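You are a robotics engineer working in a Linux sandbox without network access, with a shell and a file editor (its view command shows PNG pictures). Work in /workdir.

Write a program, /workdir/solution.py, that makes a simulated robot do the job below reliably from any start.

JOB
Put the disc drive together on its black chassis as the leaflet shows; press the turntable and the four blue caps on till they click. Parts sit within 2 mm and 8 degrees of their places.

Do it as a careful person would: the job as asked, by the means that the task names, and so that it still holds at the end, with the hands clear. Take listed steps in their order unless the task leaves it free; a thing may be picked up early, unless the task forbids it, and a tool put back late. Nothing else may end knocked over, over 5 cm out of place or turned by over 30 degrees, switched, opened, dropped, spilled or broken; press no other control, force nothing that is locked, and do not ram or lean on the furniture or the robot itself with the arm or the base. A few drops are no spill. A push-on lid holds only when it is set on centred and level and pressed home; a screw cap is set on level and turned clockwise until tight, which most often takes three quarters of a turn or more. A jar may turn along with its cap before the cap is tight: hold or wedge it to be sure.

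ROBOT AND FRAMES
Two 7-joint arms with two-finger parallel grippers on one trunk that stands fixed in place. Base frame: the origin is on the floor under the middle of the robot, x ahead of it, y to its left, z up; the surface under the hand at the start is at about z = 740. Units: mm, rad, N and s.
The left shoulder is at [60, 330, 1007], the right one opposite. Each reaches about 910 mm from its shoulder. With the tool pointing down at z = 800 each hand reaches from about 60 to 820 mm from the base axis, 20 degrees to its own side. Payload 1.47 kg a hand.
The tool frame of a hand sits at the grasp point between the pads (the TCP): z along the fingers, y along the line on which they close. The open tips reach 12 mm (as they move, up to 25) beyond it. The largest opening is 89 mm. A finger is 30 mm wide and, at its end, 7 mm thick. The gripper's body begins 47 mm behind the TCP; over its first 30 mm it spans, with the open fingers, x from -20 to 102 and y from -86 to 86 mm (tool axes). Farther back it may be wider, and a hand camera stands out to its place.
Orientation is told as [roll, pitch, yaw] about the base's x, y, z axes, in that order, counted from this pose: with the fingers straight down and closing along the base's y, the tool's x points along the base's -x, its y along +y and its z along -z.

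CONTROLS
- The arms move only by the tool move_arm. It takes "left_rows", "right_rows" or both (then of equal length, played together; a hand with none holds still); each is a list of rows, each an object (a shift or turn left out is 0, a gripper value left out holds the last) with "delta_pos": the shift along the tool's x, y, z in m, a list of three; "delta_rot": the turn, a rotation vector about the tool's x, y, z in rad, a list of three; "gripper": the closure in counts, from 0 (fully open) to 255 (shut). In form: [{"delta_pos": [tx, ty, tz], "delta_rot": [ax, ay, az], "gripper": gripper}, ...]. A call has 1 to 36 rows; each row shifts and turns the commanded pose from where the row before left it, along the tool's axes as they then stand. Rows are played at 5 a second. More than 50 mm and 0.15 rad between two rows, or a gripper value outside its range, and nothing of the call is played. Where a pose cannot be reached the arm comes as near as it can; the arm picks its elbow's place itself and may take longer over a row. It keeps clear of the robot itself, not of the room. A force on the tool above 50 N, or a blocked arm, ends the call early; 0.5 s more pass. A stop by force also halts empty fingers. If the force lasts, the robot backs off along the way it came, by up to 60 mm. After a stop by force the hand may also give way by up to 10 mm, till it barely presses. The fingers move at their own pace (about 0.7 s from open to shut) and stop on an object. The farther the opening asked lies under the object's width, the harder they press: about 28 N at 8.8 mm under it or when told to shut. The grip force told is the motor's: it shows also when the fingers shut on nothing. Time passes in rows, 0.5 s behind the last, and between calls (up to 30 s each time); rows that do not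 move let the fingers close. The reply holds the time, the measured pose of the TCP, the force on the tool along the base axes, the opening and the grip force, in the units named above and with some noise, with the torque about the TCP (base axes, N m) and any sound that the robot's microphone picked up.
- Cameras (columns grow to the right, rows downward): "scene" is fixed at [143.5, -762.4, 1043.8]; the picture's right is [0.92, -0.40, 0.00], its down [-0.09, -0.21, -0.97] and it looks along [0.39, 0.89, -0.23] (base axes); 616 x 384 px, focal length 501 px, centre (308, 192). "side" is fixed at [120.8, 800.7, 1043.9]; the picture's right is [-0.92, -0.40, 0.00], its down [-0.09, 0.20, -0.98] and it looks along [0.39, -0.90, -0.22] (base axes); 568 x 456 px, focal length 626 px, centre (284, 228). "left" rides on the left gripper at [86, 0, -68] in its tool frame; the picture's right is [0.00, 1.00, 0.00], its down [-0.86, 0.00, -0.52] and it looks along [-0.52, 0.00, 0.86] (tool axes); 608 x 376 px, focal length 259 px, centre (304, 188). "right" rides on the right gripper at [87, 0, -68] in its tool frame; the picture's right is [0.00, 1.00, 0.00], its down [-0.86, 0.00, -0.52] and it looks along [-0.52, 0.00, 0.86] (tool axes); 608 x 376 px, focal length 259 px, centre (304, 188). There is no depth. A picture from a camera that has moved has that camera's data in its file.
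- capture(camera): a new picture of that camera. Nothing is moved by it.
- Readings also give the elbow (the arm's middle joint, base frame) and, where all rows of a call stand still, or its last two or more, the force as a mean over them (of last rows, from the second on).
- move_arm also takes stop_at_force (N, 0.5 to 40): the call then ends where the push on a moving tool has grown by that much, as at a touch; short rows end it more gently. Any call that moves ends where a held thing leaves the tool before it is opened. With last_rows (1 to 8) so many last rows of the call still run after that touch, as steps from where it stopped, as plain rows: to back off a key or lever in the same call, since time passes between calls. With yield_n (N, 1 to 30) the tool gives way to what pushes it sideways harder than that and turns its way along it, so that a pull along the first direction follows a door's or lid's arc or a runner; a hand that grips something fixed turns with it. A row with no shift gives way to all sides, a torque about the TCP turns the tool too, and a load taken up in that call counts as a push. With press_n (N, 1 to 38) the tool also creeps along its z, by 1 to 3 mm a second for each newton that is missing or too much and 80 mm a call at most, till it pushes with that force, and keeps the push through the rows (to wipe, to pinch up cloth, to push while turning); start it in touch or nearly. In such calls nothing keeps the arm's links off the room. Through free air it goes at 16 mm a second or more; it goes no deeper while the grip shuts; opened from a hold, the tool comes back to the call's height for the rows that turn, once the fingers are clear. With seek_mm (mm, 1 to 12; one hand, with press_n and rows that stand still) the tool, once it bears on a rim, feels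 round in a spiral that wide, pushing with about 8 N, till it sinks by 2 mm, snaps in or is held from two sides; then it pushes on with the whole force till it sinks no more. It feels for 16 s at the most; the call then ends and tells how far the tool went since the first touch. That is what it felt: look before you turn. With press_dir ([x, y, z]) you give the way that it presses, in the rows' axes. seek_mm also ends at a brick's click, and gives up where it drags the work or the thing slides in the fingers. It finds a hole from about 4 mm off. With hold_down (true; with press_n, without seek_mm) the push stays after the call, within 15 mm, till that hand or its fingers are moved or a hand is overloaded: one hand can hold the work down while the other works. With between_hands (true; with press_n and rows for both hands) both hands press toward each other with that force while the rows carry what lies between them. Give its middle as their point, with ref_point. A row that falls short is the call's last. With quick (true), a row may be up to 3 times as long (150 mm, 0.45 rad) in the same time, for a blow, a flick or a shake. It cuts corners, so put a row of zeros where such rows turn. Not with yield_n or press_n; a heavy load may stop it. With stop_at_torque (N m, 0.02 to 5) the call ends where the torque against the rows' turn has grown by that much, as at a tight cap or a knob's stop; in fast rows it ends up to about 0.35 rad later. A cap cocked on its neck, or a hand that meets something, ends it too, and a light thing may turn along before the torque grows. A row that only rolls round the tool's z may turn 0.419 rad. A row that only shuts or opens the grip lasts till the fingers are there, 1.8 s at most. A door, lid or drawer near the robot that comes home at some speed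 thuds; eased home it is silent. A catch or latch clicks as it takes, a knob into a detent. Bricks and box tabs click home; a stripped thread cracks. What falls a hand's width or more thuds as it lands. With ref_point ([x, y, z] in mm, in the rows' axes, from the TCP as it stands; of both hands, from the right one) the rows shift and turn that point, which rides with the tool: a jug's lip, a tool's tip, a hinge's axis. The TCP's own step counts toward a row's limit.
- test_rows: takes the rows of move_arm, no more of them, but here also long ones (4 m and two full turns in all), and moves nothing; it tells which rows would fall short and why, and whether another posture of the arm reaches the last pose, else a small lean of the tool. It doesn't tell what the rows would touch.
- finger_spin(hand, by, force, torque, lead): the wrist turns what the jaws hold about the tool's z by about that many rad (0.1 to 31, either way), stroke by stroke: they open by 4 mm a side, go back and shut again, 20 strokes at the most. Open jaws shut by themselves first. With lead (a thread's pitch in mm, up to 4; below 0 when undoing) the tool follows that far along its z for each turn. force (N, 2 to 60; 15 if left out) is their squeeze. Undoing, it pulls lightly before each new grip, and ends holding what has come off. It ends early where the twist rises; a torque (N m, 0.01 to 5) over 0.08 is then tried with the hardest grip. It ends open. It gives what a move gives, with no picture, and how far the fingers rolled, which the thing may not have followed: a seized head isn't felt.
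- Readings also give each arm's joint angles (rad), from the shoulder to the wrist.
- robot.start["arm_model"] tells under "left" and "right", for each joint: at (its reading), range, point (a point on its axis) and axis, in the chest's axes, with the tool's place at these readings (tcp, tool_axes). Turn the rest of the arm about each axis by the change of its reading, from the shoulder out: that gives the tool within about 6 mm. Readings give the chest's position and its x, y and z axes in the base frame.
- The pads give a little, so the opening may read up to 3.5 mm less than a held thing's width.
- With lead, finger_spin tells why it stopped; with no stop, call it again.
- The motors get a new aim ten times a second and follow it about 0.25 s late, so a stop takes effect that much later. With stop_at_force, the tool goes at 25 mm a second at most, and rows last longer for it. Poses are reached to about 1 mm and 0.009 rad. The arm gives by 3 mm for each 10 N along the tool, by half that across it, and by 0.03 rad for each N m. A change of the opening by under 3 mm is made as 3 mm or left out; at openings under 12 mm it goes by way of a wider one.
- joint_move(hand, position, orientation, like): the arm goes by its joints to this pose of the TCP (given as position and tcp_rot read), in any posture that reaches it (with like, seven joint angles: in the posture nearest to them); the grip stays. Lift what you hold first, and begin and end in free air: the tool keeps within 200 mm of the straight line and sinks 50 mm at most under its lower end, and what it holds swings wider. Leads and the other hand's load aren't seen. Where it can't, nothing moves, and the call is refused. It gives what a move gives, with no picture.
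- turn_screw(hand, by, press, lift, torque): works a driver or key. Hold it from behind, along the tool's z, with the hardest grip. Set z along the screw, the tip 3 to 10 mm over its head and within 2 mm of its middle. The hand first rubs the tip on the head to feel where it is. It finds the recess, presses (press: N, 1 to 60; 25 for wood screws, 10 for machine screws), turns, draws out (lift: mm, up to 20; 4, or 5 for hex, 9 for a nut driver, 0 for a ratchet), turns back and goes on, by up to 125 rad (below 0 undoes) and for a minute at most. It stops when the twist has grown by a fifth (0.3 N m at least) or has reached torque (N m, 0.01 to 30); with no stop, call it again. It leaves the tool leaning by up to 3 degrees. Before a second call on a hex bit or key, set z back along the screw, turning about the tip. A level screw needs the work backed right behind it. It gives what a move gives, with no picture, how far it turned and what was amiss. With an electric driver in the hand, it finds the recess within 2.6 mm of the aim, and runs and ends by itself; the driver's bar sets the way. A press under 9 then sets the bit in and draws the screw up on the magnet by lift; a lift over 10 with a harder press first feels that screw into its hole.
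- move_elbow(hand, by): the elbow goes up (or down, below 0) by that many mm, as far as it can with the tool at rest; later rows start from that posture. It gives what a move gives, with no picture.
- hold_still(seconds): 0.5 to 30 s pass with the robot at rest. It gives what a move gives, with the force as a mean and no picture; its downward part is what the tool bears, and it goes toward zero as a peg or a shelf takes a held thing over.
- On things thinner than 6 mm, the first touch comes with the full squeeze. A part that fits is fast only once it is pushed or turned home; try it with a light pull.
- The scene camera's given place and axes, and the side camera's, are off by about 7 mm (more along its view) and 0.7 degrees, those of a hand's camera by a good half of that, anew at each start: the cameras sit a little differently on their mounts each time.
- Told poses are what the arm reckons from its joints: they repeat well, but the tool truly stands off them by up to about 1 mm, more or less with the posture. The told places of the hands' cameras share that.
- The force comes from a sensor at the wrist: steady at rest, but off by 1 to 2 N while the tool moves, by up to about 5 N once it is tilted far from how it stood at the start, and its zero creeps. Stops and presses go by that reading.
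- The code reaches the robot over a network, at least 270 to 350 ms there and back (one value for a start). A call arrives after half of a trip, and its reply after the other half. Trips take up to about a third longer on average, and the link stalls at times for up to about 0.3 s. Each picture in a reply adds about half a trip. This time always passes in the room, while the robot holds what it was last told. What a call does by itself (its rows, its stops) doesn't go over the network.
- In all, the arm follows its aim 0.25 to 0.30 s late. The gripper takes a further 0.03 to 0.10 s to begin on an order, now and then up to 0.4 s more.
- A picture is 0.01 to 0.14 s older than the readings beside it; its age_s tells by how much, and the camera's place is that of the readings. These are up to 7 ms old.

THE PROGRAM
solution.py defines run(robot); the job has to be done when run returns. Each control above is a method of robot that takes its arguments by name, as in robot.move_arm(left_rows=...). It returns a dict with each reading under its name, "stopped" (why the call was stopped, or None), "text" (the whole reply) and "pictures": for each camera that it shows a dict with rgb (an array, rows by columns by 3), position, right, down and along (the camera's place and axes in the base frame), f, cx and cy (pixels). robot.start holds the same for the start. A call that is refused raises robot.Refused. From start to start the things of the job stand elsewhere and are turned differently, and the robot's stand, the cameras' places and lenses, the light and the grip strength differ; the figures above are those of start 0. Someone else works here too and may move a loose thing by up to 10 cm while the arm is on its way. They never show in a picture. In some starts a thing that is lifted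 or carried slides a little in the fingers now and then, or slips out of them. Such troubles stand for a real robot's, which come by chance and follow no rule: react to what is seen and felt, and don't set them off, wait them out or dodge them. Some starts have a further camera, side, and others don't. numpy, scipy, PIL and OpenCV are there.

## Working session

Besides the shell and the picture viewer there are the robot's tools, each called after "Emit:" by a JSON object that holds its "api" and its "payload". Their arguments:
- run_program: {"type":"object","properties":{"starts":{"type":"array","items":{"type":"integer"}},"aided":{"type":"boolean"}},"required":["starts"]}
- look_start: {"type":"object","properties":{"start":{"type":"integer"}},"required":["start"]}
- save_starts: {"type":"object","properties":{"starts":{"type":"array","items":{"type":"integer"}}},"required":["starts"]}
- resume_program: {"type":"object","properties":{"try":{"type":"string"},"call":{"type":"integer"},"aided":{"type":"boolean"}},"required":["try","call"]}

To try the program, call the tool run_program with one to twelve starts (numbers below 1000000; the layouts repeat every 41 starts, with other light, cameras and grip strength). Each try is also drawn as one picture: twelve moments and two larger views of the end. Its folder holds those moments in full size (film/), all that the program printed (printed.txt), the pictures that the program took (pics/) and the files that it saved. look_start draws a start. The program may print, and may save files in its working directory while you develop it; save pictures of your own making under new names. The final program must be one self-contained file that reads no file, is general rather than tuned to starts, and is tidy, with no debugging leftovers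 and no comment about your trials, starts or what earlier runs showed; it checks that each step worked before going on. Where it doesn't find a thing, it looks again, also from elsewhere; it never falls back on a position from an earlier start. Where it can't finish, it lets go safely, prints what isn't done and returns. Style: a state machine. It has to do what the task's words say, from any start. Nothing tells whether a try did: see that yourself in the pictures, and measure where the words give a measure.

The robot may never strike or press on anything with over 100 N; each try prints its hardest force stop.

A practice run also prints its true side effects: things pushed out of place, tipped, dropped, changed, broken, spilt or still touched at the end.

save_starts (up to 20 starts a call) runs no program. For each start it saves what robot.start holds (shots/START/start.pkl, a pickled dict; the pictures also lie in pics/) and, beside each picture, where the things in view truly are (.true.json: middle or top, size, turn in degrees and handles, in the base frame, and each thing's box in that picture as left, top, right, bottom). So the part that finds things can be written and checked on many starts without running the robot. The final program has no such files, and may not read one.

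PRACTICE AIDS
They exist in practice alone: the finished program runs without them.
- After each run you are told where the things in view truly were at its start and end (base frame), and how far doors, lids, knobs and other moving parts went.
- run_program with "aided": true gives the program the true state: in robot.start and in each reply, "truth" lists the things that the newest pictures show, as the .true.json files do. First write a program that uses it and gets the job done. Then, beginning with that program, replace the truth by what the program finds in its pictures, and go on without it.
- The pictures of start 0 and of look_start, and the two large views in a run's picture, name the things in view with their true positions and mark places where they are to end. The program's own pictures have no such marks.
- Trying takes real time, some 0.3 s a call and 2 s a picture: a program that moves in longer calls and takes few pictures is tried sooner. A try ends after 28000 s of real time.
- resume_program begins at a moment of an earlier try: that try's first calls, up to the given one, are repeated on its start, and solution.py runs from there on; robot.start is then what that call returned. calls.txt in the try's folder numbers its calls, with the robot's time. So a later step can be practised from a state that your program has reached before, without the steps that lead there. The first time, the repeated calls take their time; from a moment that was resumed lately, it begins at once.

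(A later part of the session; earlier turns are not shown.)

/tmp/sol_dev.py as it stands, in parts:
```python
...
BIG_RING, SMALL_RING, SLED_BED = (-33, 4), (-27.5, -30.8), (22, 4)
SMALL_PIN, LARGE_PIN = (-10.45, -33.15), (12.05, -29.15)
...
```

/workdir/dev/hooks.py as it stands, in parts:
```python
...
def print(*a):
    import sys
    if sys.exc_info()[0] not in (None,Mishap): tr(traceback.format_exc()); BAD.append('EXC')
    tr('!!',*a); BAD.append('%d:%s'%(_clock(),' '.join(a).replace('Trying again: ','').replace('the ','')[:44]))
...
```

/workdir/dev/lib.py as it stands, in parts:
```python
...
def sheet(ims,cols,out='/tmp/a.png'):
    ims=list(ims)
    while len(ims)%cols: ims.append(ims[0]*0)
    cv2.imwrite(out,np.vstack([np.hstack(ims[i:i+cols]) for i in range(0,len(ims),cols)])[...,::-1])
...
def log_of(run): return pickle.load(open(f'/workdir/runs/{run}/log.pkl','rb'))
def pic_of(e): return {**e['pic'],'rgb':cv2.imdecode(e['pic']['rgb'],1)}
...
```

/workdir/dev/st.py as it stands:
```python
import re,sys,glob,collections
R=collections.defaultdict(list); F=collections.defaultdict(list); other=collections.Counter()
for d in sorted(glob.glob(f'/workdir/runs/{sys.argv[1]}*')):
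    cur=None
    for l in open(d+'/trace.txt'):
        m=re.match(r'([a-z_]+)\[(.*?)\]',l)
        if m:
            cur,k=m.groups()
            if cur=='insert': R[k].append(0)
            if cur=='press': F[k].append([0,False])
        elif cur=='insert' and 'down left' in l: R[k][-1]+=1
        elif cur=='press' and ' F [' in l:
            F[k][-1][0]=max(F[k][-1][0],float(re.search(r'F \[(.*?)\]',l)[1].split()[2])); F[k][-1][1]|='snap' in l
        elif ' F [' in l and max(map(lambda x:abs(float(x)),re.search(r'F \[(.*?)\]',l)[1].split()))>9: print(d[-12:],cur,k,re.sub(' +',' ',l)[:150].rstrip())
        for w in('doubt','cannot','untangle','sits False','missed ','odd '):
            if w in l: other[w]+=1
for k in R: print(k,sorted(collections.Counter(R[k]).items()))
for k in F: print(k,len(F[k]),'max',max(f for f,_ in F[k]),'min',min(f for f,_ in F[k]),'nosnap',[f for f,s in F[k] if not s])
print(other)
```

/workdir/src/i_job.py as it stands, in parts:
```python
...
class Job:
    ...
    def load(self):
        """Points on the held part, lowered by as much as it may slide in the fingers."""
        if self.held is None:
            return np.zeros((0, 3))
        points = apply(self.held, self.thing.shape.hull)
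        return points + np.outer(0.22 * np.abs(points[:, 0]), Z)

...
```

Emit:
{"api": "run_program", "payload": {"starts": [228,233,234,236,237,246,247,248,250,252,254,255], "aided": true}}

```text
start 228: the program ran to its end; ended at 1046 s after 688 calls; force stops 0; side effects: none; picture: runs/017_start228/film.png
truly, at the start (base frame, mm): rubber damper middle [340.0, 107.0, 754.0], turned 51.0 degrees; rubber damper middle [362.0, 261.0, 754.0], turned -136.0 degrees; rubber damper middle [423.0, 200.0, 754.0], turned 61.0 degrees; rubber damper middle [389.0, 308.0, 754.0], turned -76.0 degrees; steel deck middle [574.0, 223.0, 765.0], turned 64.0 degrees; spindle motor middle [490.0, -62.0, 760.0], turned 7.0 degrees; feed motor middle [322.0, -202.0, 749.0], turned 75.0 degrees; small gear middle [343.0, -263.0, 754.0], turned 87.0 degrees; large gear middle [634.0, -220.0, 754.0], turned 77.0 degrees; laser sled middle [606.0, -90.0, 756.0], turned 178.0 degrees; retaining cap middle [662.0, 39.0, 746.0], turned -5.0 degrees; retaining cap middle [535.0, -145.0, 754.0], turned -116.0 degrees; retaining cap middle [324.0, -126.0, 746.0], turned -102.0 degrees; retaining cap middle [474.0, -110.0, 754.0], turned 114.0 degrees; turntable middle [414.0, -33.0, 754.0], turned -43.0 degrees; green antistatic board middle [491.0, 50.0, 747.0], turned -90.0 degrees
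truly, at the end (base frame, mm): rubber damper middle [494.0, 107.0, 758.0], turned 79.0 degrees; rubber damper middle [576.0, -3.0, 758.0], turned -158.0 degrees; rubber damper middle [493.0, -3.0, 758.0], turned 60.0 degrees; rubber damper middle [576.0, 108.0, 758.0], turned -94.0 degrees; steel deck middle [535.0, 52.0, 774.0], turned -90.0 degrees; spindle motor middle [538.0, 86.0, 778.0], turned 26.0 degrees; feed motor middle [504.0, 80.0, 775.0], turned 87.0 degrees; small gear middle [502.0, 63.0, 779.0], turned 110.0 degrees; large gear middle [506.0, 40.0, 779.0], turned 99.0 degrees; laser sled middle [539.0, 31.0, 776.0], turned -90.0 degrees; retaining cap middle [494.0, -3.0, 772.0], turned -44.0 degrees; retaining cap middle [494.0, 107.0, 772.0], turned -81.0 degrees; retaining cap middle [576.0, -3.0, 772.0], turned -42.0 degrees; retaining cap middle [576.0, 107.0, 772.0], turned 122.0 degrees; turntable middle [538.0, 86.0, 788.0], turned -36.0 degrees; yellow duster middle [535.0, -514.0, 762.0], its own corners [[588.0, -459.0, 741.0], [633.0, -544.0, 743.0], [503.0, -482.0, 792.0], [483.0, -439.0, 741.0]], 20% lying open
1045:The drive is assembled. real 1293 cpu 126

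start 233: the program ran to its end; ended at 1130 s after 725 calls; force stops 0; side effects: none; picture: runs/017_start233/film.png
truly, at the start (base frame, mm): rubber damper middle [532.0, 128.0, 754.0], turned -7.0 degrees; rubber damper middle [696.0, 182.0, 754.0], turned 30.0 degrees; rubber damper middle [712.0, 268.0, 754.0], turned 168.0 degrees; rubber damper middle [544.0, -172.0, 754.0], turned 54.0 degrees; steel deck middle [474.0, 419.0, 756.0], turned 166.0 degrees; spindle motor middle [701.0, -162.0, 760.0], turned 168.0 degrees; feed motor middle [450.0, -87.0, 757.0], turned -169.0 degrees; small gear middle [564.0, 158.0, 754.0], turned -64.0 degrees; large gear middle [505.0, 35.0, 754.0], turned 163.0 degrees; laser sled middle [658.0, -313.0, 753.0], turned 95.0 degrees; retaining cap middle [616.0, -70.0, 754.0], turned 12.0 degrees; retaining cap middle [444.0, -293.0, 754.0], turned 91.0 degrees; retaining cap middle [598.0, -153.0, 754.0], turned 166.0 degrees; retaining cap middle [689.0, -121.0, 754.0], turned 52.0 degrees; turntable middle [488.0, -298.0, 754.0], turned -33.0 degrees; green antistatic board middle [591.0, 50.0, 747.0], turned -90.0 degrees
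truly, at the end (base frame, mm): rubber damper middle [677.0, -5.0, 758.0], turned -15.0 degrees; rubber damper middle [677.0, 105.0, 758.0], turned 29.0 degrees; rubber damper middle [594.0, 105.0, 758.0], turned 172.0 degrees; rubber damper middle [594.0, -5.0, 758.0], turned 66.0 degrees; steel deck middle [636.0, 50.0, 774.0], turned -90.0 degrees; spindle motor middle [640.0, 85.0, 778.0], turned -171.0 degrees; feed motor middle [605.0, 79.0, 775.0], turned -165.0 degrees; small gear middle [603.0, 61.0, 779.0], turned -76.0 degrees; large gear middle [607.0, 38.0, 779.0], turned 180.0 degrees; laser sled middle [640.0, 29.0, 776.0], turned 89.0 degrees; retaining cap middle [676.0, -5.0, 772.0], turned 18.0 degrees; retaining cap middle [595.0, 105.0, 772.0], turned 115.0 degrees; retaining cap middle [677.0, 105.0, 772.0], turned 164.0 degrees; retaining cap middle [594.0, -5.0, 772.0], turned 67.0 degrees; turntable middle [640.0, 85.0, 788.0], turned 0.0 degrees; yellow duster middle [635.0, -515.0, 762.0], its own corners [[688.0, -459.0, 741.0], [733.0, -544.0, 743.0], [603.0, -482.0, 792.0], [583.0, -439.0, 741.0]], 20% lying open
1130:The drive is assembled. real 1409 cpu 158

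start 234: the program ran to its end; ended at 1214 s after 781 calls; force stops 0; side effects: none; picture: runs/017_start234/film.png
truly, at the start (base frame, mm): rubber damper middle [568.0, 223.0, 754.0], turned -58.0 degrees; rubber damper middle [455.0, 298.0, 754.0], turned -173.0 degrees; rubber damper middle [441.0, 39.0, 754.0], turned 63.0 degrees; rubber damper middle [632.0, -37.0, 754.0], turned 165.0 degrees; steel deck middle [504.0, 418.0, 758.0], turned -162.0 degrees; spindle motor middle [464.0, 145.0, 760.0], turned 43.0 degrees; feed motor middle [651.0, -82.0, 757.0], turned -125.0 degrees; small gear middle [761.0, 143.0, 746.0], turned 13.0 degrees; large gear middle [553.0, -118.0, 754.0], turned -117.0 degrees; laser sled middle [594.0, -229.0, 756.0], turned -90.0 degrees; retaining cap middle [453.0, -213.0, 754.0], turned -158.0 degrees; retaining cap middle [634.0, -213.0, 754.0], turned 142.0 degrees; retaining cap middle [595.0, -50.0, 754.0], turned 32.0 degrees; retaining cap middle [448.0, -247.0, 754.0], turned 180.0 degrees; turntable middle [723.0, 230.0, 754.0], turned -119.0 degrees; green antistatic board middle [591.0, 100.0, 747.0], turned -90.0 degrees
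truly, at the end (base frame, mm): rubber damper middle [595.0, 154.0, 758.0], turned -57.0 degrees; rubber damper middle [676.0, 42.0, 758.0], turned 167.0 degrees; rubber damper middle [677.0, 153.0, 758.0], turned 94.0 degrees; rubber damper middle [594.0, 43.0, 758.0], turned 155.0 degrees; steel deck middle [636.0, 98.0, 774.0], turned -90.0 degrees; spindle motor middle [640.0, 132.0, 778.0], turned 41.0 degrees; feed motor middle [605.0, 126.0, 775.0], turned -159.0 degrees; small gear middle [603.0, 109.0, 779.0], turned -140.0 degrees; large gear middle [607.0, 86.0, 779.0], turned -89.0 degrees; laser sled middle [640.0, 76.0, 776.0], turned -91.0 degrees; retaining cap middle [677.0, 153.0, 772.0], turned -122.0 degrees; retaining cap middle [594.0, 44.0, 772.0], turned 162.0 degrees; retaining cap middle [676.0, 43.0, 772.0], turned 40.0 degrees; retaining cap middle [595.0, 154.0, 772.0], turned -153.0 degrees; turntable middle [640.0, 132.0, 788.0], turned -135.0 degrees; yellow duster middle [635.0, -465.0, 762.0], its own corners [[688.0, -409.0, 741.0], [733.0, -494.0, 743.0], [603.0, -432.0, 792.0], [583.0, -389.0, 741.0]], 20% lying open
172:damper is not where it was.|1213:The drive is assembled. real 1425 cpu 141

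start 236: the program ran to its end; ended at 1124 s after 761 calls; force stops 0; side effects: none; picture: runs/017_start236/film.png
truly, at the start (base frame, mm): rubber damper middle [371.0, 95.0, 746.0], turned -136.0 degrees; rubber damper middle [443.0, -113.0, 754.0], turned -26.0 degrees; rubber damper middle [491.0, 104.0, 754.0], turned -14.0 degrees; rubber damper middle [562.0, 84.0, 754.0], turned -29.0 degrees; steel deck middle [501.0, 292.0, 758.0], turned 11.0 degrees; spindle motor middle [708.0, -85.0, 756.0], turned 146.0 degrees; feed motor middle [400.0, -220.0, 757.0], turned -54.0 degrees; small gear middle [403.0, -306.0, 754.0], turned 142.0 degrees; large gear middle [484.0, -114.0, 754.0], turned 135.0 degrees; laser sled middle [392.0, -89.0, 756.0], turned -142.0 degrees; retaining cap middle [628.0, -182.0, 754.0], turned -92.0 degrees; retaining cap middle [625.0, -261.0, 754.0], turned -129.0 degrees; retaining cap middle [582.0, -258.0, 754.0], turned 53.0 degrees; retaining cap middle [500.0, -211.0, 754.0], turned -79.0 degrees; turntable middle [682.0, -412.0, 750.0], turned -8.0 degrees; green antistatic board middle [541.0, -50.0, 747.0], turned -90.0 degrees
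truly, at the end (base frame, mm): rubber damper middle [624.0, -102.0, 758.0], turned -175.0 degrees; rubber damper middle [543.0, -102.0, 758.0], turned -45.0 degrees; rubber damper middle [624.0, 8.0, 758.0], turned -14.0 degrees; rubber damper middle [542.0, 8.0, 758.0], turned -35.0 degrees; steel deck middle [584.0, -47.0, 774.0], turned -90.0 degrees; spindle motor middle [587.0, -13.0, 778.0], turned 132.0 degrees; feed motor middle [553.0, -19.0, 775.0], turned -44.0 degrees; small gear middle [550.0, -37.0, 779.0], turned 172.0 degrees; large gear middle [555.0, -59.0, 779.0], turned 124.0 degrees; laser sled middle [588.0, -69.0, 776.0], turned -90.0 degrees; retaining cap middle [542.0, -102.0, 772.0], turned -78.0 degrees; retaining cap middle [542.0, 8.0, 772.0], turned -104.0 degrees; retaining cap middle [624.0, 8.0, 772.0], turned 78.0 degrees; retaining cap middle [624.0, -102.0, 772.0], turned -70.0 degrees; turntable middle [587.0, -13.0, 788.0], turned 45.0 degrees; yellow duster middle [585.0, -614.0, 762.0], its own corners [[638.0, -559.0, 741.0], [683.0, -644.0, 743.0], [553.0, -582.0, 792.0], [533.0, -539.0, 741.0]], 20% lying open
1124:The drive is assembled. real 1344 cpu 133

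start 237: the program ran to its end; ended at 1060 s after 705 calls; force stops 0; side effects: none; picture: runs/017_start237/film.png
truly, at the start (base frame, mm): rubber damper middle [648.0, 177.0, 754.0], turned 72.0 degrees; rubber damper middle [705.0, 117.0, 746.0], turned 60.0 degrees; rubber damper middle [462.0, 372.0, 754.0], turned -133.0 degrees; rubber damper middle [491.0, 209.0, 754.0], turned -4.0 degrees; steel deck middle [542.0, 334.0, 763.0], turned -91.0 degrees; spindle motor middle [651.0, -255.0, 760.0], turned -162.0 degrees; feed motor middle [592.0, -253.0, 757.0], turned 151.0 degrees; small gear middle [607.0, 239.0, 754.0], turned 157.0 degrees; large gear middle [373.0, -25.0, 746.0], turned -71.0 degrees; laser sled middle [660.0, -201.0, 756.0], turned -151.0 degrees; retaining cap middle [392.0, -234.0, 754.0], turned -37.0 degrees; retaining cap middle [377.0, -117.0, 746.0], turned -141.0 degrees; retaining cap middle [489.0, -95.0, 754.0], turned 155.0 degrees; retaining cap middle [414.0, -98.0, 754.0], turned -113.0 degrees; turntable middle [654.0, -315.0, 746.0], turned 13.0 degrees; green antistatic board middle [541.0, 50.0, 747.0], turned -90.0 degrees
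truly, at the end (base frame, mm): rubber damper middle [545.0, 103.0, 758.0], turned 52.0 degrees; rubber damper middle [545.0, -7.0, 758.0], turned 71.0 degrees; rubber damper middle [627.0, -7.0, 758.0], turned -161.0 degrees; rubber damper middle [627.0, 103.0, 758.0], turned -1.0 degrees; steel deck middle [585.0, 48.0, 774.0], turned -90.0 degrees; spindle motor middle [589.0, 82.0, 778.0], turned -133.0 degrees; feed motor middle [555.0, 76.0, 775.0], turned -166.0 degrees; small gear middle [552.0, 58.0, 779.0], turned 136.0 degrees; large gear middle [556.0, 36.0, 779.0], turned 51.0 degrees; laser sled middle [590.0, 27.0, 776.0], turned -90.0 degrees; retaining cap middle [627.0, -7.0, 772.0], turned -33.0 degrees; retaining cap middle [626.0, 103.0, 772.0], turned -22.0 degrees; retaining cap middle [545.0, -7.0, 772.0], turned 173.0 degrees; retaining cap middle [544.0, 103.0, 772.0], turned -91.0 degrees; turntable middle [589.0, 82.0, 788.0], turned 49.0 degrees; yellow duster middle [585.0, -514.0, 762.0], its own corners [[638.0, -458.0, 741.0], [683.0, -544.0, 743.0], [553.0, -482.0, 792.0], [533.0, -439.0, 741.0]], 20% lying open
1059:The drive is assembled. real 1277 cpu 121

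start 246: the program ran to its end; ended at 1163 s after 725 calls; force stops 0; side effects: none; picture: runs/017_start246/film.png
truly, at the start (base frame, mm): rubber damper middle [372.0, 130.0, 746.0], turned 145.0 degrees; rubber damper middle [481.0, 90.0, 754.0], turned -81.0 degrees; rubber damper middle [450.0, -6.0, 754.0], turned 138.0 degrees; rubber damper middle [432.0, -47.0, 754.0], turned 73.0 degrees; steel deck middle [475.0, 320.0, 758.0], turned 99.0 degrees; spindle motor middle [676.0, -146.0, 760.0], turned -34.0 degrees; feed motor middle [448.0, -140.0, 757.0], turned 120.0 degrees; small gear middle [662.0, -211.0, 754.0], turned -125.0 degrees; large gear middle [712.0, -45.0, 746.0], turned 99.0 degrees; laser sled middle [507.0, -140.0, 756.0], turned 89.0 degrees; retaining cap middle [625.0, 150.0, 754.0], turned -35.0 degrees; retaining cap middle [533.0, -334.0, 754.0], turned 109.0 degrees; retaining cap middle [540.0, -194.0, 754.0], turned 91.0 degrees; retaining cap middle [627.0, -209.0, 754.0], turned 62.0 degrees; turntable middle [380.0, -319.0, 752.0], turned -110.0 degrees; green antistatic board middle [541.0, 0.0, 747.0], turned -90.0 degrees
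truly, at the end (base frame, mm): rubber damper middle [627.0, -51.0, 758.0], turned 150.0 degrees; rubber damper middle [626.0, 59.0, 758.0], turned -76.0 degrees; rubber damper middle [544.0, 59.0, 758.0], turned 152.0 degrees; rubber damper middle [545.0, -52.0, 758.0], turned 101.0 degrees; steel deck middle [586.0, 4.0, 774.0], turned -90.0 degrees; spindle motor middle [589.0, 38.0, 778.0], turned -17.0 degrees; feed motor middle [554.0, 32.0, 775.0], turned 133.0 degrees; small gear middle [553.0, 15.0, 779.0], turned -104.0 degrees; large gear middle [556.0, -8.0, 779.0], turned 93.0 degrees; laser sled middle [590.0, -18.0, 776.0], turned 90.0 degrees; retaining cap middle [545.0, -52.0, 772.0], turned -54.0 degrees; retaining cap middle [627.0, -51.0, 772.0], turned 127.0 degrees; retaining cap middle [626.0, 59.0, 772.0], turned 120.0 degrees; retaining cap middle [544.0, 58.0, 772.0], turned 87.0 degrees; turntable middle [589.0, 38.0, 788.0], turned -84.0 degrees; yellow duster middle [585.0, -564.0, 762.0], its own corners [[638.0, -509.0, 741.0], [683.0, -594.0, 743.0], [553.0, -532.0, 792.0], [533.0, -489.0, 741.0]], 20% lying open
1163:The drive is assembled. real 1404 cpu 133

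start 247: the program ran to its end; ended at 1156 s after 709 calls; force stops 0; side effects: none; picture: runs/017_start247/film.png
truly, at the start (base frame, mm): rubber damper middle [496.0, 300.0, 754.0], turned -43.0 degrees; rubber damper middle [812.0, 24.0, 746.0], turned 145.0 degrees; rubber damper middle [605.0, 100.0, 754.0], turned -91.0 degrees; rubber damper middle [548.0, -33.0, 754.0], turned 30.0 degrees; steel deck middle [748.0, 265.0, 763.0], turned -53.0 degrees; spindle motor middle [677.0, -119.0, 760.0], turned 141.0 degrees; feed motor middle [564.0, -343.0, 757.0], turned -35.0 degrees; small gear middle [564.0, -84.0, 754.0], turned -118.0 degrees; large gear middle [472.0, -292.0, 746.0], turned 138.0 degrees; laser sled middle [618.0, -151.0, 756.0], turned 21.0 degrees; retaining cap middle [470.0, 191.0, 746.0], turned 179.0 degrees; retaining cap middle [495.0, -147.0, 754.0], turned -156.0 degrees; retaining cap middle [722.0, -180.0, 754.0], turned 7.0 degrees; retaining cap middle [624.0, -305.0, 754.0], turned 148.0 degrees; turntable middle [575.0, 17.0, 754.0], turned -113.0 degrees; green antistatic board middle [641.0, 0.0, 747.0], turned -90.0 degrees
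truly, at the end (base frame, mm): rubber damper middle [727.0, -54.0, 758.0], turned -65.0 degrees; rubber damper middle [645.0, -56.0, 758.0], turned 117.0 degrees; rubber damper middle [725.0, 56.0, 758.0], turned -86.0 degrees; rubber damper middle [644.0, 55.0, 758.0], turned 50.0 degrees; steel deck middle [686.0, 0.0, 774.0], turned -89.0 degrees; spindle motor middle [689.0, 34.0, 778.0], turned 146.0 degrees; feed motor middle [655.0, 28.0, 775.0], turned -2.0 degrees; small gear middle [653.0, 10.0, 779.0], turned -115.0 degrees; large gear middle [657.0, -12.0, 779.0], turned -161.0 degrees; laser sled middle [690.0, -20.0, 776.0], turned 91.0 degrees; retaining cap middle [727.0, -54.0, 772.0], turned 89.0 degrees; retaining cap middle [726.0, 56.0, 772.0], turned -131.0 degrees; retaining cap middle [644.0, 55.0, 772.0], turned 29.0 degrees; retaining cap middle [645.0, -55.0, 772.0], turned 173.0 degrees; turntable middle [689.0, 34.0, 788.0], turned -112.0 degrees; yellow duster middle [685.0, -565.0, 762.0], its own corners [[738.0, -509.0, 741.0], [783.0, -594.0, 743.0], [653.0, -532.0, 792.0], [633.0, -489.0, 741.0]], 20% lying open
1155:The drive is assembled. real 1414 cpu 130

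start 248: the program ran to its end; ended at 1253 s after 820 calls; force stops 0; side effects: none; picture: runs/017_start248/film.png
truly, at the start (base frame, mm): rubber damper middle [414.0, 174.0, 754.0], turned 170.0 degrees; rubber damper middle [322.0, 144.0, 747.0], turned 88.0 degrees; rubber damper middle [532.0, 306.0, 754.0], turned 69.0 degrees; rubber damper middle [377.0, -46.0, 754.0], turned 13.0 degrees; steel deck middle [582.0, 165.0, 764.0], turned -152.0 degrees; spindle motor middle [397.0, 9.0, 760.0], turned -6.0 degrees; feed motor middle [637.0, -311.0, 757.0], turned -141.0 degrees; small gear middle [342.0, -45.0, 754.0], turned -179.0 degrees; large gear middle [401.0, -364.0, 746.0], turned -160.0 degrees; laser sled middle [321.0, -256.0, 753.0], turned 104.0 degrees; retaining cap middle [406.0, -225.0, 754.0], turned 85.0 degrees; retaining cap middle [565.0, -121.0, 754.0], turned -99.0 degrees; retaining cap middle [324.0, 51.0, 747.0], turned -93.0 degrees; retaining cap middle [637.0, -168.0, 754.0], turned -117.0 degrees; turntable middle [426.0, -63.0, 754.0], turned 56.0 degrees; green antistatic board middle [491.0, 0.0, 747.0], turned -90.0 degrees
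truly, at the end (base frame, mm): rubber damper middle [494.0, 57.0, 758.0], turned 172.0 degrees; rubber damper middle [577.0, -53.0, 758.0], turned 135.0 degrees; rubber damper middle [494.0, -53.0, 758.0], turned 31.0 degrees; rubber damper middle [576.0, 57.0, 758.0], turned 24.0 degrees; steel deck middle [536.0, 2.0, 774.0], turned -90.0 degrees; spindle motor middle [540.0, 35.0, 778.0], turned 5.0 degrees; feed motor middle [505.0, 29.0, 775.0], turned -100.0 degrees; small gear middle [503.0, 12.0, 779.0], turned 178.0 degrees; large gear middle [507.0, -11.0, 779.0], turned -129.0 degrees; laser sled middle [540.0, -20.0, 776.0], turned 90.0 degrees; retaining cap middle [577.0, -53.0, 772.0], turned 93.0 degrees; retaining cap middle [494.0, 56.0, 772.0], turned -83.0 degrees; retaining cap middle [576.0, 57.0, 772.0], turned -100.0 degrees; retaining cap middle [495.0, -54.0, 772.0], turned -110.0 degrees; turntable middle [540.0, 35.0, 788.0], turned 56.0 degrees; yellow duster middle [535.0, -564.0, 762.0], its own corners [[588.0, -509.0, 741.0], [633.0, -594.0, 743.0], [503.0, -532.0, 792.0], [483.0, -489.0, 741.0]], 20% lying open
517:feed motor slid in fingers.|644:sled slid in fingers.|1252:The drive is assembled. real 1489 cpu 174

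start 250: the program ran to its end; ended at 1088 s after 732 calls; force stops 0; side effects: none; picture: runs/017_start250/film.png
truly, at the start (base frame, mm): rubber damper middle [580.0, 187.0, 754.0], turned -5.0 degrees; rubber damper middle [612.0, 223.0, 754.0], turned -177.0 degrees; rubber damper middle [559.0, 151.0, 754.0], turned -74.0 degrees; rubber damper middle [375.0, 101.0, 754.0], turned -13.0 degrees; steel deck middle [490.0, 319.0, 763.0], turned 87.0 degrees; spindle motor middle [624.0, 57.0, 760.0], turned 109.0 degrees; feed motor middle [411.0, -293.0, 757.0], turned -128.0 degrees; small gear middle [445.0, 179.0, 754.0], turned -30.0 degrees; large gear middle [366.0, 149.0, 754.0], turned -98.0 degrees; laser sled middle [639.0, -78.0, 756.0], turned -38.0 degrees; retaining cap middle [323.0, -214.0, 746.0], turned -23.0 degrees; retaining cap middle [654.0, -150.0, 746.0], turned -109.0 degrees; retaining cap middle [475.0, -102.0, 754.0], turned 12.0 degrees; retaining cap middle [437.0, 110.0, 754.0], turned -83.0 degrees; turntable middle [547.0, -209.0, 754.0], turned -26.0 degrees; green antistatic board middle [491.0, 50.0, 747.0], turned -90.0 degrees
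truly, at the end (base frame, mm): rubber damper middle [494.0, 109.0, 758.0], turned -19.0 degrees; rubber damper middle [493.0, -1.0, 758.0], turned 164.0 degrees; rubber damper middle [577.0, 108.0, 758.0], turned -25.0 degrees; rubber damper middle [575.0, -2.0, 758.0], turned -14.0 degrees; steel deck middle [535.0, 53.0, 774.0], turned -91.0 degrees; spindle motor middle [539.0, 87.0, 778.0], turned 107.0 degrees; feed motor middle [505.0, 82.0, 775.0], turned -89.0 degrees; small gear middle [502.0, 64.0, 779.0], turned -37.0 degrees; large gear middle [506.0, 41.0, 779.0], turned -100.0 degrees; laser sled middle [539.0, 31.0, 776.0], turned -91.0 degrees; retaining cap middle [576.0, -2.0, 772.0], turned 44.0 degrees; retaining cap middle [494.0, -1.0, 772.0], turned -157.0 degrees; retaining cap middle [576.0, 108.0, 772.0], turned 23.0 degrees; retaining cap middle [494.0, 109.0, 772.0], turned -85.0 degrees; turntable middle [539.0, 87.0, 788.0], turned -5.0 degrees; yellow duster middle [535.0, -514.0, 762.0], its own corners [[588.0, -459.0, 741.0], [633.0, -544.0, 743.0], [503.0, -482.0, 792.0], [483.0, -439.0, 741.0]], 20% lying open
1088:The drive is assembled. real 1353 cpu 128

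start 252: the program ran to its end; ended at 1197 s after 782 calls; force stops 0; side effects: none; picture: runs/017_start252/film.png
truly, at the start (base frame, mm): rubber damper middle [428.0, 59.0, 747.0], turned -92.0 degrees; rubber damper middle [542.0, 115.0, 754.0], turned 111.0 degrees; rubber damper middle [451.0, 112.0, 754.0], turned 100.0 degrees; rubber damper middle [761.0, -146.0, 746.0], turned -30.0 degrees; steel deck middle [635.0, 94.0, 765.0], turned -109.0 degrees; spindle motor middle [527.0, -77.0, 760.0], turned -164.0 degrees; feed motor middle [492.0, -320.0, 757.0], turned 75.0 degrees; small gear middle [452.0, -327.0, 754.0], turned -52.0 degrees; large gear middle [546.0, -412.0, 754.0], turned 85.0 degrees; laser sled middle [508.0, -130.0, 756.0], turned -101.0 degrees; retaining cap middle [709.0, -313.0, 754.0], turned 74.0 degrees; retaining cap middle [524.0, -20.0, 754.0], turned -168.0 degrees; retaining cap middle [670.0, -404.0, 754.0], turned 64.0 degrees; retaining cap middle [449.0, -244.0, 754.0], turned -87.0 degrees; turntable middle [544.0, -228.0, 754.0], turned -32.0 degrees; green antistatic board middle [591.0, -100.0, 747.0], turned -90.0 degrees
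truly, at the end (base frame, mm): rubber damper middle [676.0, -41.0, 758.0], turned -167.0 degrees; rubber damper middle [594.0, -40.0, 758.0], turned 100.0 degrees; rubber damper middle [675.0, -151.0, 758.0], turned 74.0 degrees; rubber damper middle [593.0, -150.0, 758.0], turned -12.0 degrees; steel deck middle [634.0, -96.0, 774.0], turned -91.0 degrees; spindle motor middle [639.0, -62.0, 778.0], turned -161.0 degrees; feed motor middle [604.0, -67.0, 775.0], turned 108.0 degrees; small gear middle [602.0, -84.0, 779.0], turned -41.0 degrees; large gear middle [605.0, -107.0, 779.0], turned 127.0 degrees; laser sled middle [638.0, -117.0, 776.0], turned -92.0 degrees; retaining cap middle [593.0, -150.0, 772.0], turned 104.0 degrees; retaining cap middle [676.0, -41.0, 772.0], turned -177.0 degrees; retaining cap middle [594.0, -40.0, 772.0], turned 98.0 degrees; retaining cap middle [675.0, -151.0, 772.0], turned -76.0 degrees; turntable middle [639.0, -62.0, 788.0], turned -20.0 degrees; yellow duster middle [635.0, -664.0, 762.0], its own corners [[688.0, -608.0, 741.0], [733.0, -694.0, 743.0], [603.0, -632.0, 792.0], [583.0, -589.0, 741.0]], 20% lying open
1005:stopped in row 7 (right hand): held thing le|1196:The drive is assembled. real 1455 cpu 153

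start 254: the program ran to its end; ended at 1171 s after 775 calls; force stops 0; side effects: none; picture: runs/017_start254/film.png
truly, at the start (base frame, mm): rubber damper middle [527.0, 80.0, 754.0], turned -29.0 degrees; rubber damper middle [740.0, 243.0, 754.0], turned -43.0 degrees; rubber damper middle [483.0, 333.0, 754.0], turned 165.0 degrees; rubber damper middle [728.0, 90.0, 754.0], turned -179.0 degrees; steel deck middle [595.0, 278.0, 763.0], turned 39.0 degrees; spindle motor middle [469.0, 43.0, 760.0], turned -100.0 degrees; feed motor middle [766.0, -284.0, 748.0], turned 93.0 degrees; small gear middle [546.0, -117.0, 754.0], turned -12.0 degrees; large gear middle [422.0, -321.0, 746.0], turned -79.0 degrees; laser sled middle [639.0, -257.0, 756.0], turned -176.0 degrees; retaining cap middle [540.0, -55.0, 754.0], turned 57.0 degrees; retaining cap middle [490.0, -248.0, 754.0], turned -143.0 degrees; retaining cap middle [644.0, -321.0, 754.0], turned -45.0 degrees; retaining cap middle [718.0, -197.0, 754.0], turned -5.0 degrees; turntable middle [735.0, -46.0, 754.0], turned 24.0 degrees; green antistatic board middle [591.0, 0.0, 747.0], turned -90.0 degrees
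truly, at the end (base frame, mm): rubber damper middle [674.0, 56.0, 758.0], turned -19.0 degrees; rubber damper middle [593.0, 56.0, 758.0], turned 36.0 degrees; rubber damper middle [675.0, -54.0, 758.0], turned 138.0 degrees; rubber damper middle [594.0, -54.0, 758.0], turned -114.0 degrees; steel deck middle [635.0, 1.0, 774.0], turned -90.0 degrees; spindle motor middle [638.0, 34.0, 778.0], turned -84.0 degrees; feed motor middle [604.0, 28.0, 775.0], turned 158.0 degrees; small gear middle [602.0, 11.0, 779.0], turned 3.0 degrees; large gear middle [606.0, -12.0, 779.0], turned 38.0 degrees; laser sled middle [639.0, -21.0, 776.0], turned -90.0 degrees; retaining cap middle [675.0, 56.0, 772.0], turned 78.0 degrees; retaining cap middle [675.0, -54.0, 772.0], turned -142.0 degrees; retaining cap middle [593.0, -54.0, 772.0], turned 4.0 degrees; retaining cap middle [593.0, 56.0, 772.0], turned 29.0 degrees; turntable middle [638.0, 34.0, 788.0], turned 34.0 degrees; yellow duster middle [635.0, -565.0, 762.0], its own corners [[688.0, -509.0, 741.0], [733.0, -594.0, 743.0], [603.0, -532.0, 792.0], [583.0, -489.0, 741.0]], 20% lying open
1170:The drive is assembled. real 1423 cpu 147

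start 255: the program ran to its end; ended at 1265 s after 806 calls; force stops 0; side effects: none; picture: runs/017_start255/film.png
truly, at the start (base frame, mm): rubber damper middle [649.0, 166.0, 754.0], turned -42.0 degrees; rubber damper middle [466.0, 177.0, 754.0], turned 17.0 degrees; rubber damper middle [597.0, 274.0, 754.0], turned 145.0 degrees; rubber damper middle [613.0, -109.0, 754.0], turned -152.0 degrees; steel deck middle [698.0, 281.0, 763.0], turned -66.0 degrees; spindle motor middle [475.0, 75.0, 760.0], turned 47.0 degrees; feed motor middle [763.0, -48.0, 748.0], turned -89.0 degrees; small gear middle [426.0, 81.0, 746.0], turned -33.0 degrees; large gear middle [484.0, -1.0, 754.0], turned -62.0 degrees; laser sled middle [502.0, -146.0, 756.0], turned -154.0 degrees; retaining cap middle [505.0, 237.0, 754.0], turned -68.0 degrees; retaining cap middle [729.0, -247.0, 754.0], turned -106.0 degrees; retaining cap middle [643.0, -314.0, 746.0], turned -146.0 degrees; retaining cap middle [714.0, -180.0, 754.0], turned -64.0 degrees; turntable middle [424.0, 29.0, 750.0], turned -92.0 degrees; green antistatic board middle [591.0, 50.0, 747.0], turned -90.0 degrees
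truly, at the end (base frame, mm): rubber damper middle [597.0, 105.0, 758.0], turned -54.0 degrees; rubber damper middle [678.0, -6.0, 758.0], turned 40.0 degrees; rubber damper middle [679.0, 104.0, 758.0], turned 129.0 degrees; rubber damper middle [596.0, -5.0, 758.0], turned -123.0 degrees; steel deck middle [638.0, 49.0, 774.0], turned -91.0 degrees; spindle motor middle [642.0, 83.0, 778.0], turned 50.0 degrees; feed motor middle [608.0, 78.0, 775.0], turned -110.0 degrees; small gear middle [605.0, 61.0, 779.0], turned 73.0 degrees; large gear middle [609.0, 38.0, 779.0], turned -53.0 degrees; laser sled middle [642.0, 28.0, 776.0], turned -90.0 degrees; retaining cap middle [678.0, -6.0, 772.0], turned -89.0 degrees; retaining cap middle [596.0, -5.0, 772.0], turned -77.0 degrees; retaining cap middle [597.0, 105.0, 772.0], turned 120.0 degrees; retaining cap middle [679.0, 104.0, 772.0], turned -33.0 degrees; turntable middle [642.0, 83.0, 788.0], turned -76.0 degrees; yellow duster middle [635.0, -514.0, 762.0], its own corners [[688.0, -458.0, 741.0], [733.0, -544.0, 743.0], [603.0, -482.0, 792.0], [583.0, -439.0, 741.0]], 20% lying open
364:deck slid in fingers.|1265:The drive is assembled. real 1577 cpu 153
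```

```bash
cd /workdir; grep -h " load " runs/017_*/trace.txt | awk '{v=$NF; $NF=""; $1=""; k=$0; n[k]++; if(!(k in mx)||v>mx[k])mx[k]=v; if(!(k in mn)||v<mn[k])mn[k]=v} END{for(k in n)print k,n[k],mn[k],mx[k]}'; python dev/st.py 017; ls runs/006_start27/pics | head -40; cat start0/pics/000_left.json | head -c 1500
```

```text
 deck  13 1.0 1.6
 damper  50 -0.5 0.6
 sled  15 0.0 0.6
 turntable  15 -0.5 0.8
 spindle motor  13 0.0 0.7
 cap  50 -0.3 1.2
 small gear  12 -0.4 0.3
 large gear  12 -0.2 0.3
 feed motor  17 0.0 0.6
damper [(1, 23), (2, 21), (5, 2), (6, 2)]
deck [(0, 1), (1, 12)]
spindle motor [(1, 10), (2, 2)]
feed motor [(0, 1), (1, 11), (2, 1)]
sled [(0, 1), (1, 12)]
small gear [(1, 12)]
large gear [(1, 12)]
turntable [(1, 12)]
cap [(0, 1), (1, 48)]
turntable 12 max 34.0 min 18.8 nosnap []
cap 48 max 29.6 min 13.0 nosnap []
Counter({'doubt': 19, 'sits False': 13})
000_left.json
000_left.png
000_right.json
000_right.png
000_scene.json
000_scene.png
000_side.json
000_side.png
054_right.json
054_right.png
056_right.json
056_right.png
059_right.json
059_right.png
065_right.json
065_right.png
068_right.json
068_right.png
070_right.json
070_right.png
077_left.json
077_left.png
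079_left.json
079_left.png
082_left.json
082_left.png
088_right.json
088_right.png
091_right.json
091_right.png
093_right.json
093_right.png
100_right.json
100_right.png
102_right.json
102_right.png
104_right.json
104_right.png
110_right.json
110_right.png
{"position": [366.4, 101.4, 1099.3], "right": [-0.0012, 1.0, -0.0013], "down": [0.855, 0.0017, 0.5186], "along": [0.5186, -0.0004, -0.855], "f": 258.9, "cx": 304.0, "cy": 188.0, "age_s": 0.031}
```

View /workdir/start0/pics/000_left.png

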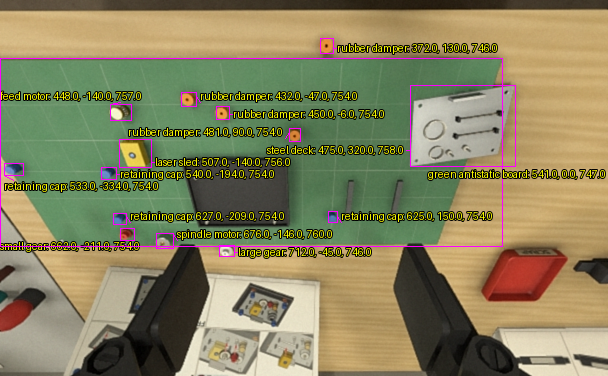

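```bash
cd /workdir/dev; cat > c8.py <<'E'
from lib import *
L=pickle.load(open('/workdir/runs/006_start27/log.pkl','rb'))
print([ (e[0] if isinstance(e,tuple) else e.get('tag')) for e in L])
E
python c8.py | cut -c1-900
```

```text
['spindle motor', 'spindle motor', 'spindle motor', 'feed motor', 'feed motor', 'feed motor', 'small gear', 'small gear', 'small gear', 'large gear', 'large gear', 'large gear', 'retaining cap', 'retaining cap', 'retaining cap', 'turntable', 'turntable', 'turntable', 'leaflet', 'leaflet', 'leaflet']
```

```bash
cd /workdir/dev; cat > c8.py <<'E'
from lib import *
L=pickle.load(open('/workdir/runs/006_start27/log.pkl','rb'))
ims=[]
for e in L[-3:]:
    p=e[2]['pictures'][e[1]]; ims.append(cv2.resize(np.rot90(p['rgb'],2).copy(),None,fx=1.6,fy=1.6,interpolation=cv2.INTER_CUBIC))
L2=log_of('017_start246'); e=[e for e in L2 if e['state']=='examine'][-2]
ims.append(cv2.resize(np.rot90(pic_of(e)['rgb'],2).copy(),None,fx=1.6,fy=1.6,interpolation=cv2.INTER_CUBIC))
sheet(ims,2)
E
rm -f /tmp/a.png; python c8.py
```

```text
(no output)
```

View /tmp/a.png

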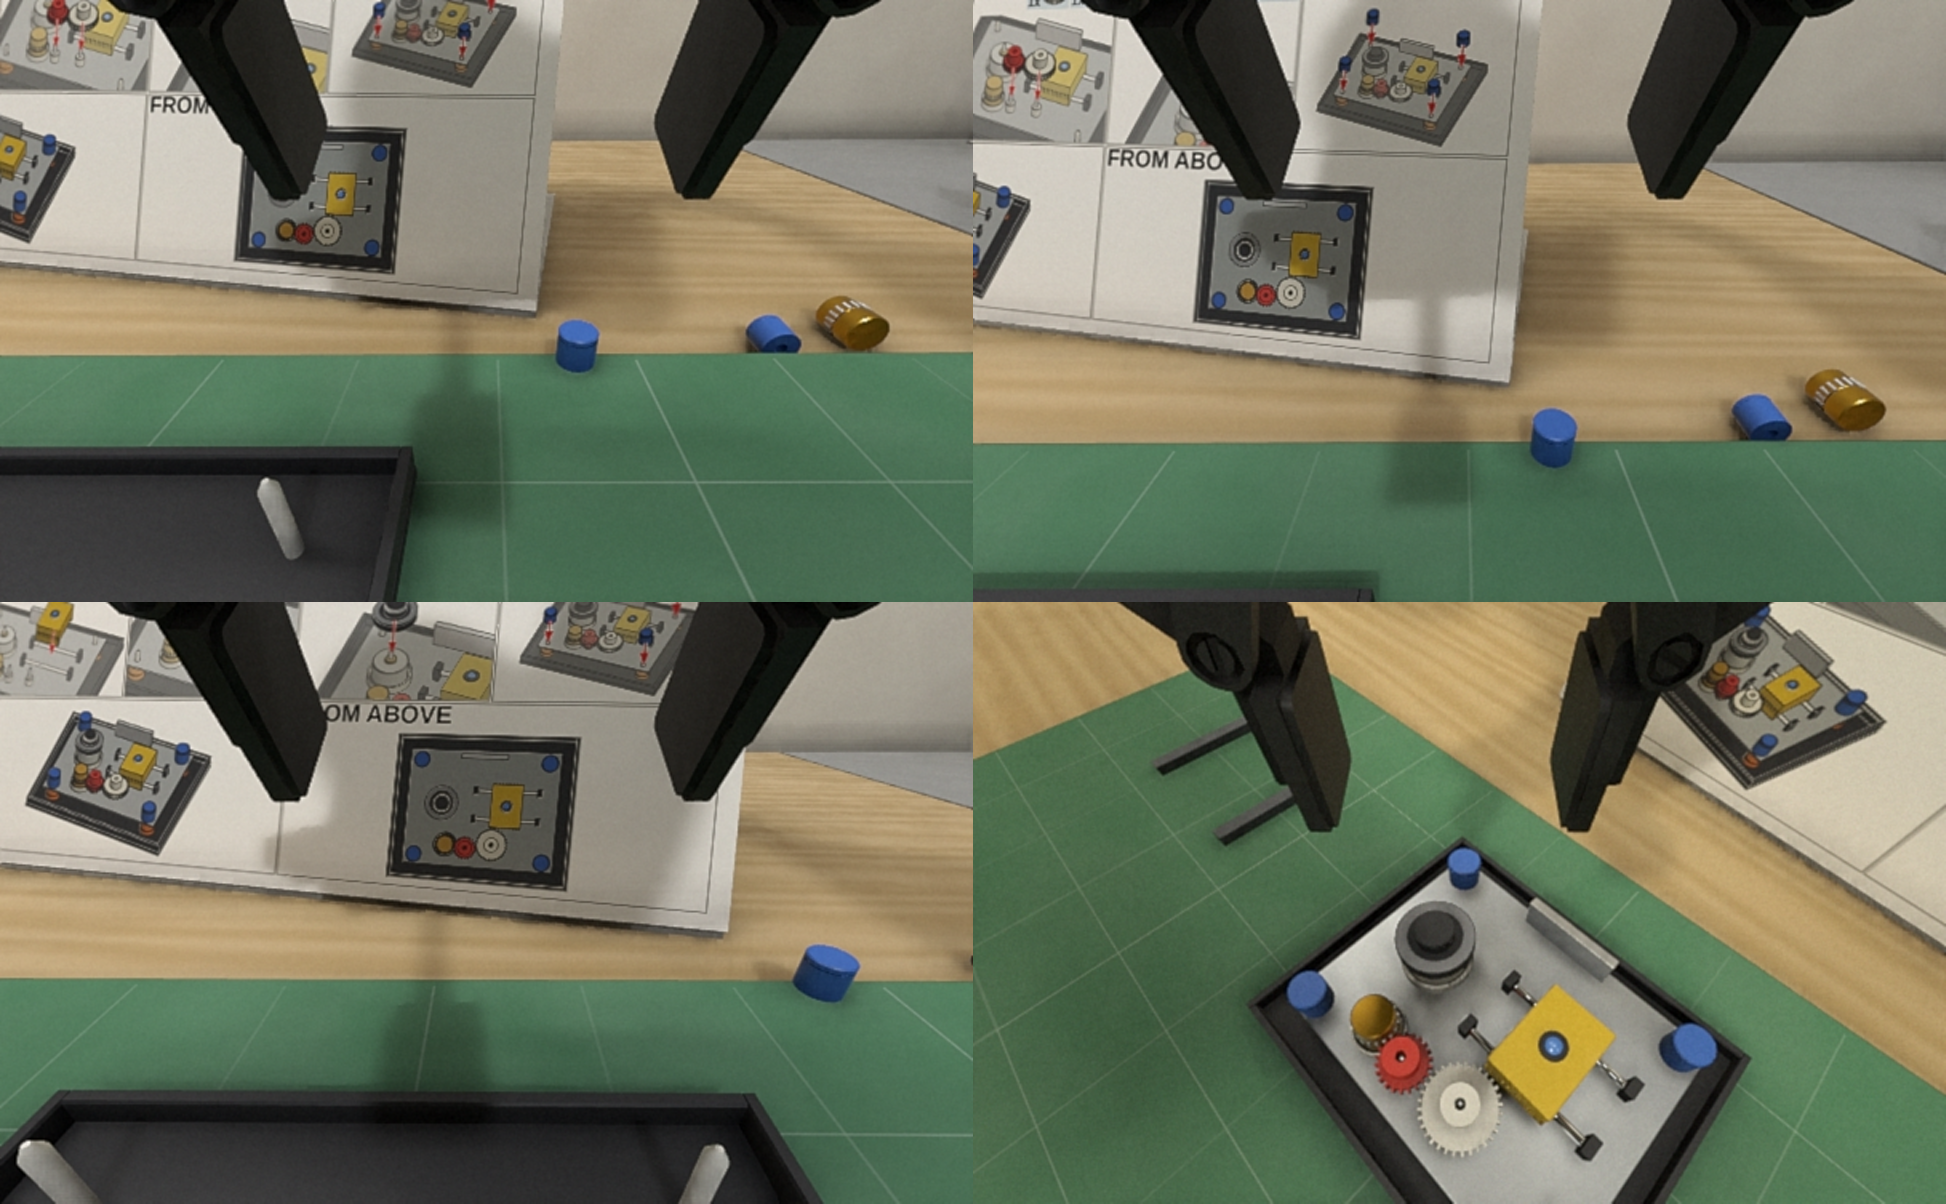

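```bash
cd /workdir/dev; cat > c9.py <<'E'
from lib import *
L=pickle.load(open('/workdir/runs/006_start27/log.pkl','rb'))
ims=[]
for e,(x0,y0,x1,y1) in zip(L[-2:],((135,105,255,220),(235,78,370,185))):
    rgb=np.rot90(e[2]['pictures'][e[1]]['rgb'],2).copy(); c=rgb[y0:y1,x0:x1].astype('f4')
    blue=c[...,2]-c[...,0]; lab,n=ndimage.label(blue>25); sizes=ndimage.sum(blue>25,lab,range(1,n+1))
    P=np.array([ndimage.center_of_mass(blue*(lab==i+1))[::-1] for i in np.argsort(-sizes)[:4]])+[x0,y0]
    m=P.mean(0); Q=np.array([(55*np.sign(p[0]-m[0]),-41*np.sign(p[1]-m[1])) for p in P])
    H=cv2.getPerspectiveTransform(np.float32(P),np.float32(Q*[5,-5]+[450,350]))
    im=cv2.warpPerspective(rgb,H,(900,700),flags=cv2.INTER_CUBIC)
    y=(im[...,0].astype(int)-im[...,2]>70)&(im[...,1]>90); lab,n=ndimage.label(y); k=np.argmax(ndimage.sum(y,lab,range(1,n+1)))+1
    yy,xx=np.nonzero(ndimage.binary_fill_holes(lab==k)); print('sled',(xx.mean()-450)/5,-(yy.mean()-350)/5,np.ptp(xx)/5,np.ptp(yy)/5)
    for p in [BIG_RING,SMALL_RING,SLED_BED,SMALL_PIN,LARGE_PIN,*[(x,y) for x in (-5,49) for y in (-8,16)]]:
        cv2.drawMarker(im,(int(450+5*p[0]),int(350-5*p[1])),(255,0,255),0,14)
    ims.append(im)
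sheet(ims,2)
E
rm -f /tmp/a.png; python c9.py
```

```text
sled 20.974623260094337 2.54911998159439 23.8 34.4
sled 21.853763665847147 3.9420306533451934 23.6 33.8
```

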